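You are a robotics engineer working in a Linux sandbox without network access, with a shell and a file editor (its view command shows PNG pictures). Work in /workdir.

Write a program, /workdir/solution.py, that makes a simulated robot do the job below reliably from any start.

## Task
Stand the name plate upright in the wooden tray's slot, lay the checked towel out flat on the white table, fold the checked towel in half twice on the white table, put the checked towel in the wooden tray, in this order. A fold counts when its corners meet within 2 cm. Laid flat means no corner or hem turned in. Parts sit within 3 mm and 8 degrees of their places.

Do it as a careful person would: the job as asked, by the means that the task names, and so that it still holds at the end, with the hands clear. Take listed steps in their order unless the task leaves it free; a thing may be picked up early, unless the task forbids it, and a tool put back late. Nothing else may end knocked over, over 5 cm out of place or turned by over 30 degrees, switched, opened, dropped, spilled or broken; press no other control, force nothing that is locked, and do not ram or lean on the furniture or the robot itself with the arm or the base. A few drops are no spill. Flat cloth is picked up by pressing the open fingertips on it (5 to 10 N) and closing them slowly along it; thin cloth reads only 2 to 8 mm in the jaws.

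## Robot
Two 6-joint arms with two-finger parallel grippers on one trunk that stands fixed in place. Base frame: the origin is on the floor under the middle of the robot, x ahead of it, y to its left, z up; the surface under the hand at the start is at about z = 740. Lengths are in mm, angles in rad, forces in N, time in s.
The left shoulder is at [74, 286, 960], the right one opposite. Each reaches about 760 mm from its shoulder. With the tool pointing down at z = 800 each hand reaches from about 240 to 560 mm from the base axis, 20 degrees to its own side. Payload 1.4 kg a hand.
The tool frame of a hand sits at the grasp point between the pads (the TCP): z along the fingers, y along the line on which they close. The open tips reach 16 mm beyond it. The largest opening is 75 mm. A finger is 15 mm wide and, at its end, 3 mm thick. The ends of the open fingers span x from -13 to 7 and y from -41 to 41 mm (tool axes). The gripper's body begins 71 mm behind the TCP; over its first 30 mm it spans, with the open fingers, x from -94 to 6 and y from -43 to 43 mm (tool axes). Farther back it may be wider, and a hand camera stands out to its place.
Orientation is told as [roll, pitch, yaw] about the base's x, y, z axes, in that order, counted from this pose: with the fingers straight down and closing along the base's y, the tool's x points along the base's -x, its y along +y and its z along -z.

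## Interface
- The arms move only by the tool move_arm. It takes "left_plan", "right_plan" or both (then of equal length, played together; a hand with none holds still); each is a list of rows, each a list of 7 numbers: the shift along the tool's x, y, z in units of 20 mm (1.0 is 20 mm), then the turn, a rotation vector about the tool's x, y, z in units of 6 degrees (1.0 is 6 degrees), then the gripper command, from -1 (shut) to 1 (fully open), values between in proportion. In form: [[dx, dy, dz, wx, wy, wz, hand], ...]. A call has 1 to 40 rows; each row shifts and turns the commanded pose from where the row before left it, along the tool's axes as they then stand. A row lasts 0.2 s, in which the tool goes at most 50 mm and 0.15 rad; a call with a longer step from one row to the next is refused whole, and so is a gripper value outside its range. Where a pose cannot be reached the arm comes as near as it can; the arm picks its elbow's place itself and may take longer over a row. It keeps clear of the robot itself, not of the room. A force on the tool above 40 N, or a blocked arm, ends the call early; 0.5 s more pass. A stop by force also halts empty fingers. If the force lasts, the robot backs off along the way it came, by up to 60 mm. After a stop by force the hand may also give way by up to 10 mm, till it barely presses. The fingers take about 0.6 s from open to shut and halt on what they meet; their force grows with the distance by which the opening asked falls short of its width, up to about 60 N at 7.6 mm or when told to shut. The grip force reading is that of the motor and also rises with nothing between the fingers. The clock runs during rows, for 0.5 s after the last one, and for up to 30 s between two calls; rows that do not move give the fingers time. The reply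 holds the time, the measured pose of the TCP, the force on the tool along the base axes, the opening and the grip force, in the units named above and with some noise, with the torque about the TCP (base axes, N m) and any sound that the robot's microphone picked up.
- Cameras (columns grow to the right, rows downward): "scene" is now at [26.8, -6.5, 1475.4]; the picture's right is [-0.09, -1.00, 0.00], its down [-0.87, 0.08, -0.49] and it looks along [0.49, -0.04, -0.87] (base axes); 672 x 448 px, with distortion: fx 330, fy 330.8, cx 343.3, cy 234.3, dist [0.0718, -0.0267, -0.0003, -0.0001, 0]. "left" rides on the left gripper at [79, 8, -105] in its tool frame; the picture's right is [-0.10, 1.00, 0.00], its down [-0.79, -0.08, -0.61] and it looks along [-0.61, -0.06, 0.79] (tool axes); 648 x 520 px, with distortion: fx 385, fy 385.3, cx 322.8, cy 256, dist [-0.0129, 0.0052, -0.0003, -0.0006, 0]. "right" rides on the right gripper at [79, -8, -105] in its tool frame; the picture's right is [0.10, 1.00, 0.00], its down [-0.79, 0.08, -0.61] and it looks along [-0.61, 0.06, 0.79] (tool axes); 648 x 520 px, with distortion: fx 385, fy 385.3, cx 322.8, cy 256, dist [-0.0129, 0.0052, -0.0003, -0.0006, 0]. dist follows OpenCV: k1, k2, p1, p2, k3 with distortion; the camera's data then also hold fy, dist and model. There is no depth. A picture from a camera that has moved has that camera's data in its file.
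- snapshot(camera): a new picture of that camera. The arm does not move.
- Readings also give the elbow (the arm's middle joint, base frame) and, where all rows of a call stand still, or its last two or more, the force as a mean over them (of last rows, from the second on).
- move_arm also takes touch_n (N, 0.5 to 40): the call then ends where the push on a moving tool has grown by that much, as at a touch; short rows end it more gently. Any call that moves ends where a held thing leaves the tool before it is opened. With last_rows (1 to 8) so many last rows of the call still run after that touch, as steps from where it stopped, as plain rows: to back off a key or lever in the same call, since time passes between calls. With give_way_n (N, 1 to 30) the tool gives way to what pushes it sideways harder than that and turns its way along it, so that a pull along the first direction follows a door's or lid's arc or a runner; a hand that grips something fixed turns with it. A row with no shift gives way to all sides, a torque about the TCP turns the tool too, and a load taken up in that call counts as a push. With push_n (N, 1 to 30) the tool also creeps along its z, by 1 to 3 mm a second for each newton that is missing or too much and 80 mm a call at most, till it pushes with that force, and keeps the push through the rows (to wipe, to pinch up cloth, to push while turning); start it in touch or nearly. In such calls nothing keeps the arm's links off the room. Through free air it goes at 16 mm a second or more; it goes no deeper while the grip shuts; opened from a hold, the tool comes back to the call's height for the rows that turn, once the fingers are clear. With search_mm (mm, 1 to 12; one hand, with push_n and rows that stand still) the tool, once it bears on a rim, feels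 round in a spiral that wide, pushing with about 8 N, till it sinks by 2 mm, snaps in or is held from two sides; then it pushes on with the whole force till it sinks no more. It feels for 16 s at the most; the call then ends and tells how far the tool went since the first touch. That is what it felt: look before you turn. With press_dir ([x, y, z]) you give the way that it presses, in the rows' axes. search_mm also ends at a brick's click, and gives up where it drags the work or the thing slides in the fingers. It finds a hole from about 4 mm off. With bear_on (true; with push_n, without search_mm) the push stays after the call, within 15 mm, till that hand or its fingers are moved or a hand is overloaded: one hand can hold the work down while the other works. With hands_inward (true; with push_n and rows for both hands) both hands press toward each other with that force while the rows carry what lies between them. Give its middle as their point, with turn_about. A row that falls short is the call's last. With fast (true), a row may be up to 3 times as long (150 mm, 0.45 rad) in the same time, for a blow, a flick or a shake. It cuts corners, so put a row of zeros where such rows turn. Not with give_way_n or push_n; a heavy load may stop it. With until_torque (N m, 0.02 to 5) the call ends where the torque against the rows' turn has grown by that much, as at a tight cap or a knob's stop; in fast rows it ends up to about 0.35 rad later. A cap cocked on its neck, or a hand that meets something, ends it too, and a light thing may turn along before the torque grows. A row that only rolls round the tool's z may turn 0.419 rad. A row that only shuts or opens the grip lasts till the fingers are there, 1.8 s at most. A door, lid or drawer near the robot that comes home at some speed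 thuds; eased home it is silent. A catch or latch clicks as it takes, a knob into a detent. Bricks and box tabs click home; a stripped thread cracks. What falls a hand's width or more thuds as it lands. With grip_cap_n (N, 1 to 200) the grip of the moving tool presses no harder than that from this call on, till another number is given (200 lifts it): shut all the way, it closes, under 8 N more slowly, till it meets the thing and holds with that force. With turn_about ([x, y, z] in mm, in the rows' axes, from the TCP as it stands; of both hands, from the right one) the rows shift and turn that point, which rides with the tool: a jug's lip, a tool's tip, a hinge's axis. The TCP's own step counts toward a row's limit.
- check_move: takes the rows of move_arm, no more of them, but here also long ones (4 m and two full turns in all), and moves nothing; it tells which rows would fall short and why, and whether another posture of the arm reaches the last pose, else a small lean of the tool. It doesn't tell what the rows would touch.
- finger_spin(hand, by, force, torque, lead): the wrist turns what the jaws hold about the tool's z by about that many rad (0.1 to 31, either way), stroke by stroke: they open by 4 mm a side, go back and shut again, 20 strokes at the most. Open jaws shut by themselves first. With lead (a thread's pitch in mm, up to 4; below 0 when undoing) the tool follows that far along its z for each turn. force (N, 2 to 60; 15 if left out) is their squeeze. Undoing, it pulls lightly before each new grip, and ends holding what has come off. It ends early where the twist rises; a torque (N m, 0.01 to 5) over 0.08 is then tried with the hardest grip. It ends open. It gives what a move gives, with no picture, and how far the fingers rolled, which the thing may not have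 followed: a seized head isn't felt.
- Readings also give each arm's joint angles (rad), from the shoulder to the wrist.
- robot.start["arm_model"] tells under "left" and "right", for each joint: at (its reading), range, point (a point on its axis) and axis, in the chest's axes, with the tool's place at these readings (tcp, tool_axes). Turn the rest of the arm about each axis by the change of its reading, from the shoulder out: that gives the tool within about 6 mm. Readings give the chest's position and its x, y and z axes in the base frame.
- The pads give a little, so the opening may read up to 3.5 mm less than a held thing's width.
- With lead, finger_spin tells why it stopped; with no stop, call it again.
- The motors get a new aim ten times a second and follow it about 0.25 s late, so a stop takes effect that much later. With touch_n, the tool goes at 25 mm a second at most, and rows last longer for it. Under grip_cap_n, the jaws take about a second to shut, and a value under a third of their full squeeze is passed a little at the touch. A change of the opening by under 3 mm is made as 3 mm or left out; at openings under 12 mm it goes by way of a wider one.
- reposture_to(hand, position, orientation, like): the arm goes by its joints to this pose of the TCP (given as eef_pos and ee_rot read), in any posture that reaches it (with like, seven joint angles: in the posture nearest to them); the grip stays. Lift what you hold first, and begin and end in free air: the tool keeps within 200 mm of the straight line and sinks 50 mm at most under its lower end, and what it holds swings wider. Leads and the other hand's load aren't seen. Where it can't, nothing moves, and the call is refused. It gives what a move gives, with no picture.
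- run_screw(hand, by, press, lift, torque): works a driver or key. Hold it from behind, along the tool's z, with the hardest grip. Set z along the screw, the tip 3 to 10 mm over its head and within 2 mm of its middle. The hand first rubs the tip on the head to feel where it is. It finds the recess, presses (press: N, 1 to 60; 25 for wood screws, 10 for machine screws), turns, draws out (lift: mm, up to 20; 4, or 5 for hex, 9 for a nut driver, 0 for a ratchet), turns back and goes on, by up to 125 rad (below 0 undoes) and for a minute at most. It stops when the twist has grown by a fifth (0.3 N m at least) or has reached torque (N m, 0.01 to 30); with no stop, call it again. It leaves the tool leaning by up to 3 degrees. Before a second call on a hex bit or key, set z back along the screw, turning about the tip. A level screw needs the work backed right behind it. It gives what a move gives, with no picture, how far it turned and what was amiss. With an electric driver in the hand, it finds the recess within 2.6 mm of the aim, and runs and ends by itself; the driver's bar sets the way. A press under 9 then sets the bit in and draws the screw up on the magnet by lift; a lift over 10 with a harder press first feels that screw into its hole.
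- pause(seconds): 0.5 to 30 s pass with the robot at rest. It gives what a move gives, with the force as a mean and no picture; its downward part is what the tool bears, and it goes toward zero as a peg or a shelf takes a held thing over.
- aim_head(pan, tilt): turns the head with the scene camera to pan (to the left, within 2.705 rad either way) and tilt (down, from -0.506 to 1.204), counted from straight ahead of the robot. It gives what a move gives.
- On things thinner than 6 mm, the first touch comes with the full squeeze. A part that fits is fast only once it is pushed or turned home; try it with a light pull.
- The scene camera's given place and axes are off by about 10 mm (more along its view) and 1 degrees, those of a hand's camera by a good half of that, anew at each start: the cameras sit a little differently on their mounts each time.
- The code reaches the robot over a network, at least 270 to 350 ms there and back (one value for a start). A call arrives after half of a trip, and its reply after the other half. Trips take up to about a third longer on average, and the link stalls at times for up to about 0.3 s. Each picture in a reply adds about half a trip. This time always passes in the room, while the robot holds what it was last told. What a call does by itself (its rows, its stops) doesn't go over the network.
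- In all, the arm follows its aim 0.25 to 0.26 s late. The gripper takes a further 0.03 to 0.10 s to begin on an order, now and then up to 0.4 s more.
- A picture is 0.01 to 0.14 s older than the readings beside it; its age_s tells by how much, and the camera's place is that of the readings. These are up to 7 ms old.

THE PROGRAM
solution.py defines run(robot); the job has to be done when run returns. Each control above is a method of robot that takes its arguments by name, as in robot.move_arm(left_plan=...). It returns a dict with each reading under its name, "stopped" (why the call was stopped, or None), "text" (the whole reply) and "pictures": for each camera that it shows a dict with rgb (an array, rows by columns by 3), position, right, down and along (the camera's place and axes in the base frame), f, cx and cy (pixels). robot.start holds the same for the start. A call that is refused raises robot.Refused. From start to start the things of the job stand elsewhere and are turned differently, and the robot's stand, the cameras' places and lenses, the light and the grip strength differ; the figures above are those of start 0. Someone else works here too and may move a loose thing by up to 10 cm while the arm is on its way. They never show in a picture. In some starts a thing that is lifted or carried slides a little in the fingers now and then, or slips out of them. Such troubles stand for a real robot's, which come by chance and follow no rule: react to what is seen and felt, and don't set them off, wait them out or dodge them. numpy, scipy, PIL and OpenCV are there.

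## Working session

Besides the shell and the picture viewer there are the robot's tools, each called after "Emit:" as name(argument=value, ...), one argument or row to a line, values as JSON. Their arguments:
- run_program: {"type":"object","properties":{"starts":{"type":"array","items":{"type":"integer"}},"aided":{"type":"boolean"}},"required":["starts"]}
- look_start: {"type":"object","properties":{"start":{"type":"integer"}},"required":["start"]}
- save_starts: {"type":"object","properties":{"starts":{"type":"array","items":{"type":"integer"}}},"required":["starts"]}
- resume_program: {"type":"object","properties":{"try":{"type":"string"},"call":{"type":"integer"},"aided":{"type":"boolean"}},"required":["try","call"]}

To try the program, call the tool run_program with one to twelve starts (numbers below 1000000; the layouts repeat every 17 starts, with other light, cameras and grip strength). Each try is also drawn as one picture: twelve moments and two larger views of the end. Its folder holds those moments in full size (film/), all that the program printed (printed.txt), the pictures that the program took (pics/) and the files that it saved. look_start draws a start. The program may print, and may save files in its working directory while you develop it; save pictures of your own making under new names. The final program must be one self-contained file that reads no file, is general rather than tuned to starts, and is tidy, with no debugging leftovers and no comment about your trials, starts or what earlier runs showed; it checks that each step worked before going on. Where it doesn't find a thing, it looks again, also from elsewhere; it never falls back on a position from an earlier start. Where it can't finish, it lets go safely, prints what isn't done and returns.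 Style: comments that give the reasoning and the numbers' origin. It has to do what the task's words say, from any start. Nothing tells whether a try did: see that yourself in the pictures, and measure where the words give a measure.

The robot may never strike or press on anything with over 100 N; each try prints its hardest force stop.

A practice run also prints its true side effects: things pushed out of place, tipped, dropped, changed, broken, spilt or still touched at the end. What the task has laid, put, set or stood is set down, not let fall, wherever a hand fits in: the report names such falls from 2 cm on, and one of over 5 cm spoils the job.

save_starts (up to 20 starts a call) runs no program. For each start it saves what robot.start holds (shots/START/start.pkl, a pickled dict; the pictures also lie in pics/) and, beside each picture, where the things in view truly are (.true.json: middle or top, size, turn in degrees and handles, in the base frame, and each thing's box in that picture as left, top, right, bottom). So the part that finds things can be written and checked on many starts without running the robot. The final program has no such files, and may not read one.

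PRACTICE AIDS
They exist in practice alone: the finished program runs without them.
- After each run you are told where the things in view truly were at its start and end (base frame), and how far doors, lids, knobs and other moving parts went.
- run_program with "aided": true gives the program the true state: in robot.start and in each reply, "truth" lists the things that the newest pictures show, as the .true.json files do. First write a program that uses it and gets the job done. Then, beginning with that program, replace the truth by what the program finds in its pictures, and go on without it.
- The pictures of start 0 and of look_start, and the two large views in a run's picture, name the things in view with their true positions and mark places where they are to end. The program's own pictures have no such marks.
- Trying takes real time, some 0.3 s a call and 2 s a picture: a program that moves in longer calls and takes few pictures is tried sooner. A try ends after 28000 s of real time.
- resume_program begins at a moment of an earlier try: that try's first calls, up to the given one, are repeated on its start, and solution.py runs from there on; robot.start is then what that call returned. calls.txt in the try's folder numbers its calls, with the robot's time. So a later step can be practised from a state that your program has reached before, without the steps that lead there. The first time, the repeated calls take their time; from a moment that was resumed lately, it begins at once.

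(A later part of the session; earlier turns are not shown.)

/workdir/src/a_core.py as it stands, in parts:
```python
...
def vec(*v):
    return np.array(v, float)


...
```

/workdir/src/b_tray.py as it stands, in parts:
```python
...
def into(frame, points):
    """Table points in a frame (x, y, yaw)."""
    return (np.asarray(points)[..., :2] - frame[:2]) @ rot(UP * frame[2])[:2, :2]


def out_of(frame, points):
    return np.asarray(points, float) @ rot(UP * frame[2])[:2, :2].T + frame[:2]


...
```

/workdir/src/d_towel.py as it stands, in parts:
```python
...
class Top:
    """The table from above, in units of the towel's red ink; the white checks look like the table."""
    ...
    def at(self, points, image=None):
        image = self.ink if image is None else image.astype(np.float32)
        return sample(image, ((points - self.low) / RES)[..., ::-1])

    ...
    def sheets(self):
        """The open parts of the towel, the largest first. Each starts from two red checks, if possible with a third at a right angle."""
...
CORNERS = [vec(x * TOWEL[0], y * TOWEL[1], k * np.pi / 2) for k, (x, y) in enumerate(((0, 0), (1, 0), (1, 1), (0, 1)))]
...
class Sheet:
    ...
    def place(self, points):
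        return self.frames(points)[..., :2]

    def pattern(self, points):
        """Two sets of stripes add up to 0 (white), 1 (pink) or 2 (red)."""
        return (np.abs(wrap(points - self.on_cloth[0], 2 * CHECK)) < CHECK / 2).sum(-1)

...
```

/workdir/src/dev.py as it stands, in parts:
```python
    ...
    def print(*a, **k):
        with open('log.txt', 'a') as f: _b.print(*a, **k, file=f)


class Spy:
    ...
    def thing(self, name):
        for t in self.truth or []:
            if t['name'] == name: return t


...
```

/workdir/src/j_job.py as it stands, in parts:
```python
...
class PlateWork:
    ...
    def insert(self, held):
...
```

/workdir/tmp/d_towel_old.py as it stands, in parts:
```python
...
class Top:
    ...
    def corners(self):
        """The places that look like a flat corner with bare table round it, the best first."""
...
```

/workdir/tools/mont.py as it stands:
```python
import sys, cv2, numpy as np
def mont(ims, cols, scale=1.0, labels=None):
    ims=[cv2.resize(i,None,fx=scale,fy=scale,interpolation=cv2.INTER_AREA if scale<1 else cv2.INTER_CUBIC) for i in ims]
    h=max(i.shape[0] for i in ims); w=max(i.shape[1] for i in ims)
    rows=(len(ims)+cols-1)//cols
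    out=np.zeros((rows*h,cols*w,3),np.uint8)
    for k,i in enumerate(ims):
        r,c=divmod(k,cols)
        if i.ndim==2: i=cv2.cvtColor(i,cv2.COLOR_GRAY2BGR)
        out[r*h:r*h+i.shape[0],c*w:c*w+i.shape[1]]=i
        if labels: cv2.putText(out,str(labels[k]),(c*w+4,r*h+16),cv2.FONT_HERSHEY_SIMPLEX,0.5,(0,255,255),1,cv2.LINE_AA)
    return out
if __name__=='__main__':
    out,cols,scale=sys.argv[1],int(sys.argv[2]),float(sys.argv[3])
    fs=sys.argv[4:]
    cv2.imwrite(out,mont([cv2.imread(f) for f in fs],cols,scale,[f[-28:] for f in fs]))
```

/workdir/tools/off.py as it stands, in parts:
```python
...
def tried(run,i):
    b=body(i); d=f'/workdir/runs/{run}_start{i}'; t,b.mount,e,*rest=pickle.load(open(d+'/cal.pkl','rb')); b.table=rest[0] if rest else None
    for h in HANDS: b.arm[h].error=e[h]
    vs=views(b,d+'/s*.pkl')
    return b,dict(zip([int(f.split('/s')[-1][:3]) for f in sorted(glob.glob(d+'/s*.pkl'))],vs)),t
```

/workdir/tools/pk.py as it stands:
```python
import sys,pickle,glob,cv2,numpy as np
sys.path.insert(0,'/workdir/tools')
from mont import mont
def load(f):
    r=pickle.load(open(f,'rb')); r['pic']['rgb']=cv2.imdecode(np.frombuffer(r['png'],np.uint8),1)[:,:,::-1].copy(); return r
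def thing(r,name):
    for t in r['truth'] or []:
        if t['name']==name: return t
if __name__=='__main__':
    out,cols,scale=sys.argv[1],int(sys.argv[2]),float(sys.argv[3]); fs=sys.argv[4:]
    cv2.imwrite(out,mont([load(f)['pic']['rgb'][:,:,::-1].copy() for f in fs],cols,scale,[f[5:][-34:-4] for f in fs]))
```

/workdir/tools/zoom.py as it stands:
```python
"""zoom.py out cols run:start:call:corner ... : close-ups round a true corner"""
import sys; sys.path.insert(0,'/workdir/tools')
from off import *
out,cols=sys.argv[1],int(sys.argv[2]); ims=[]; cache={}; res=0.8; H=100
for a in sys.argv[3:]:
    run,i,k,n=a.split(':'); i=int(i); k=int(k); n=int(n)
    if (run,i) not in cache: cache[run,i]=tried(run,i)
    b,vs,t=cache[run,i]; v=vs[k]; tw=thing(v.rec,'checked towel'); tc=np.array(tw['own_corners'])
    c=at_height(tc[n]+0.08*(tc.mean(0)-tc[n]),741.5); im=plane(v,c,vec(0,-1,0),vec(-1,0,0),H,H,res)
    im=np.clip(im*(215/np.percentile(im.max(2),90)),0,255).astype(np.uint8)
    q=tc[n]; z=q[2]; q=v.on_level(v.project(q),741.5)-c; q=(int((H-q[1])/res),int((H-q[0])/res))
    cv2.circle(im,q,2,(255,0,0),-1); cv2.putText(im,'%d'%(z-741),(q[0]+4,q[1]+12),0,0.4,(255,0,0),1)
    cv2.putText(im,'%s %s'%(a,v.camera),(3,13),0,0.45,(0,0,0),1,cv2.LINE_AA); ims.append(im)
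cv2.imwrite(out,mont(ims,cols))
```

```bash
cd /workdir; cat > tmp/fine.py <<'E'
import sys; sys.path.insert(0,'/workdir/tools')
from off import *
pts=np.array([(25,5),(27,5),(25,7),(5,25),(5,27),(7,25.)]); ref=pts+np.array([(40,0)]*3+[(0,40)]*3)
ims=[]
for run,i in [('040',i) for i in (0,2,3,4,5,6,8,11,16)]+[('048',11),('049',16)]:
    b,vs,t=tried(run,i)
    for k,v in vs.items():
        tw=thing(v.rec,'checked towel')
        if v.camera!='scene' or not tw or tw['lies_open']<0.93: continue
        top=Top(v,b.table,t); sh=top.sheets()[0]
        c=[n for n in range(4) if sh.pattern(out_of(CORNERS[n],vec(10,10)))==0][0]
        a=top.at(sh.place(out_of(CORNERS[c],pts))); r=top.at(sh.place(out_of(CORNERS[c],ref)))
        q=np.array(tw['own_corners'][1]); d=into(sh.corners[c].frame,q)
        print(run,i,k,'flaw %.2f'%sh.corners[c].flaw,'fine %.2f %.2f ref %.2f %.2f'%(a[:3].mean(),a[3:].mean(),r[:3].mean(),r[3:].mean()),'true',d.round(),q[2]-741,'x%d'%q[0])
E
python tmp/fine.py; python tools/zoom.py tmp/z.png 4 040:0:109:1 049:16:58:3 040:3:114:3 040:3:114:0
```

```text
040 0 109 flaw 0.11 fine 0.63 0.33 ref 0.62 0.71 true [33. 21.] 18.0 x538
040 2 129 flaw 0.15 fine 0.41 0.58 ref 0.84 0.61 true [13.  6.] 11.0 x573
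040 2 146 flaw 0.25 fine 0.30 0.64 ref 0.39 0.67 true [10.  6.] 5.0 x589
040 3 114 flaw 0.29 fine 0.18 0.72 ref 0.39 0.68 true [10. -1.] 0.0 x590
040 4 104 flaw 0.15 fine 0.77 0.74 ref 0.85 0.69 true [17. -7.] 1.0 x567
040 4 129 flaw 0.13 fine 0.42 0.68 ref 0.66 0.58 true [15. -3.] 0.0 x567
040 4 145 flaw 0.16 fine 0.35 0.71 ref 0.60 0.57 true [15. -2.] 1.0 x575
040 6 114 flaw 0.86 fine 0.02 0.03 ref 0.22 0.89 true [43. 50.] 0.0 x307
040 6 129 flaw 0.87 fine 0.00 0.01 ref 0.16 0.82 true [36. 50.] 1.0 x322
040 6 141 flaw 0.80 fine 0.05 0.02 ref 0.77 0.83 true [41. 50.] 0.0 x294
040 6 162 flaw 0.82 fine 0.00 0.01 ref 0.69 0.83 true [38. 50.] 0.0 x309
040 6 173 flaw 0.82 fine 0.06 0.11 ref 0.68 0.79 true [39. 58.] 1.0 x278
040 11 94 flaw 0.91 fine 0.00 0.00 ref 0.59 0.00 true [62. 58.] 0.0 x531
040 11 119 flaw 0.91 fine 0.00 0.01 ref 0.53 0.71 true [57. 57.] 0.0 x530
040 11 136 flaw 0.76 fine 0.00 0.00 ref 0.81 0.00 true [56. 46.] 0.0 x530
040 11 153 flaw 0.89 fine 0.00 0.00 ref 0.88 0.00 true [55. 44.] 0.0 x532
040 11 171 flaw 0.88 fine 0.00 0.00 ref 0.79 0.08 true [56. 45.] 0.0 x527
040 11 188 flaw 0.89 fine 0.00 0.00 ref 0.80 0.00 true [55. 44.] 0.0 x532
040 16 94 flaw 0.12 fine 0.69 0.67 ref 0.82 0.67 true [ 14. -11.] 0.0 x589
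040 16 111 flaw 0.19 fine 0.32 0.76 ref 0.24 0.85 true [ 15. -10.] 0.0 x599
040 16 128 flaw 0.20 fine 0.28 0.74 ref 0.37 0.82 true [15. -9.] 1.0 x597
040 16 145 flaw 0.22 fine 0.22 0.75 ref 0.24 0.73 true [15. -8.] 1.0 x598
040 16 162 flaw 0.23 fine 0.22 0.79 ref 0.26 0.86 true [15. -8.] 1.0 x596
040 16 179 flaw 0.22 fine 0.18 0.60 ref 0.27 0.74 true [16. -8.] 0.0 x597
048 11 2 flaw 0.76 fine 0.00 0.00 ref 0.80 0.00 true [56. 46.] 0.0 x530
048 11 39 flaw 0.60 fine 0.00 0.95 ref 0.00 0.81 true [3. 7.] 0.0 x265
048 11 40 flaw 0.60 fine 0.00 0.95 ref 0.00 0.84 true [2. 6.] 0.0 x265
048 11 58 flaw 0.60 fine 0.86 0.93 ref 0.94 0.80 true [2. 6.] 0.0 x263
048 11 59 flaw 0.60 fine 0.87 0.92 ref 0.98 0.78 true [1. 6.] 0.0 x263
049 16 2 flaw 0.10 fine 0.73 0.56 ref 0.84 0.80 true [ 14. -11.] 0.0 x589
049 16 39 flaw 0.12 fine 0.87 0.87 ref 0.75 0.85 true [10.  8.] 0.0 x291
049 16 40 flaw 0.11 fine 0.79 0.83 ref 0.77 0.93 true [10.  8.] 0.0 x291
049 16 57 flaw 0.12 fine 0.77 0.88 ref 0.86 0.99 true [7. 6.] 0.0 x277
049 16 58 flaw 0.10 fine 0.78 0.82 ref 0.85 0.99 true [7. 6.] 0.0 x277
```

View /workdir/tmp/z.png

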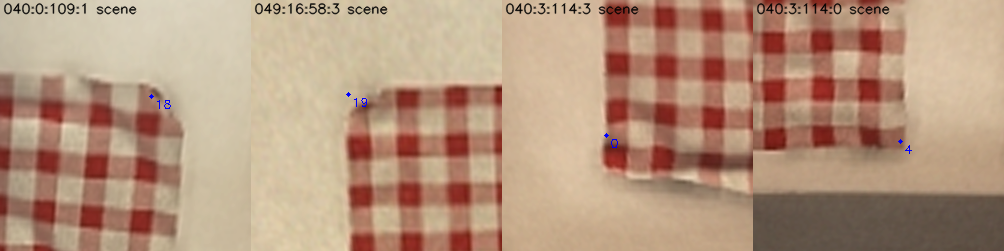

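```bash
cd /workdir; cat src/b_tray.py | sed -n 1,75p; cp src/k_cloth.py tmp/k_cloth_040.py; cp src/d_towel.py tmp/d_towel_040.py
```

```text
# ---------------------------------------------------------------- the tray, and calibration on it

# Tray frame: origin in the middle of its floor, the slot's box on the -x wall. Sizes as measured.
TRAY_HALF, RIM_Z = vec(145, 112.5), 770.0
BOX_X, BOX_HALF, BOX_Z = -153.5, vec(8.8, 33), 770.5
SLOT_HALF, SLOT_DEPTH = vec(4.75, 28.75), 24.5
SQUARE = np.array([(1, 1), (1, -1), (-1, -1), (-1, 1)])
CAMERA_SPREAD = vec(6, 6, 8, 0.011, 0.011, 0.011)     # a hand camera's stated error: mm, rad
TOE = vec(0, 41, TIP)        # the outer edge of a fully open fingertip
APEX = vec(6, 1.2, TIP)      # the fingertip's corner that the hand camera sees; y counts from the pad


def into(frame, points):
    """Table points in a frame (x, y, yaw)."""
    return (np.asarray(points)[..., :2] - frame[:2]) @ rot(UP * frame[2])[:2, :2]


def out_of(frame, points):
    return np.asarray(points, float) @ rot(UP * frame[2])[:2, :2].T + frame[:2]


def tray_miss(view, rays, tray):
    """By how many pixels these rays (camera axes) pass outside the tray: two boxes with rounded edges."""
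    d = rays @ view.R.T
    fall = np.maximum(-d[:, 2], 0.05)
    run = d[:, :2] @ rot(UP * tray[2])[:2, :2]
    misses = []
    for centre, half, top, corner, bevel, foot in ((0, TRAY_HALF, RIM_Z, 8.5, 3.5, 2.0),
                                                   (BOX_X, BOX_HALF, BOX_Z, 2.5, 1.0, 0.0)):
        depth = (view.p[2] - np.linspace(TABLE_Z + bevel, top - bevel, 6)[:, None]) / fall
        points = into(tray, view.p + depth[..., None] * d) - vec(centre, 0)
        beyond = np.abs(points) - half + corner
        out = np.maximum(beyond, 0)
        length = np.linalg.norm(out, axis=-1)
        level = length + np.minimum(beyond.max(-1), 0) - corner + bevel + np.linspace(foot, 0, 6)[:, None]
        slant = (np.sign(points) * out * run).sum(-1) / np.maximum(length, 1e-6)
        misses.append(((level * fall / np.hypot(fall, slant) - bevel) / depth).min(0))
    return np.minimum(*misses) * view.K[0, 0]


def wood_outline(view, near=None):
    """Pixels on the tray's outline, or None. Its wood is about 0.45 yellower than the table."""
    red, yellow = view.hues()
    blue = view.rgb[..., 2]
    pale = np.median(yellow[blue >= np.percentile(blue, 85)])
    labels, _ = ndimage.label(ndimage.binary_opening((yellow > pale + 0.3) & (red < 1.0), iterations=2))
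    expected = np.zeros(red.shape, np.uint8)
    if near is not None:
        rim = np.c_[out_of(near, TRAY_HALF * SQUARE), [RIM_Z] * 4]
        cv2.fillConvexPoly(expected, view.project(rim).clip(-5000, 5000).astype(np.int32), 1)
        expected = cv2.dilate(expected, np.ones((41, 41), np.uint8))
    best, most = None, 0.0
    for k in np.flatnonzero(np.bincount(labels.ravel())[1:] > 1500) + 1:
        rows, columns = np.nonzero(labels == k)
        if near is None:        # a patch of the tray's size, within reach
            points = view.on_level(np.c_[columns, rows][::7], RIM_Z)[:, :2]
            centre = np.median(points, 0)
            fits = 250 < centre[0] < 800 and np.percentile(np.linalg.norm(points - centre, axis=1), 90) < norm(TRAY_HALF) + 20
        else:
            fits = expected[rows, columns].mean() > 0.5
        if fits and len(rows) > most:
            best, most = labels == k, len(rows)
    if best is None:
        return None
    grown = ndimage.binary_dilation(best, iterations=6)
    around = ndimage.binary_dilation(grown, iterations=6) & ~grown
    level = 0.5 * (np.median(yellow[best]) + np.median(yellow[around & (blue >= np.median(blue[around]))]))
    grown = ndimage.binary_dilation(ndimage.binary_closing(best, iterations=8), iterations=14)
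    wood = ndimage.binary_opening(grown & (yellow > level))
    contours = cv2.findContours(wood.astype(np.uint8), cv2.RETR_EXTERNAL, cv2.CHAIN_APPROX_NONE)[0]
    pixels = max(contours, key=len)[:, 0]
    pixels = pixels[~view.hidden()[pixels[:, 1], pixels[:, 0]]]
    pixels = pixels[view.inside(pixels, 4)].astype(float)
```

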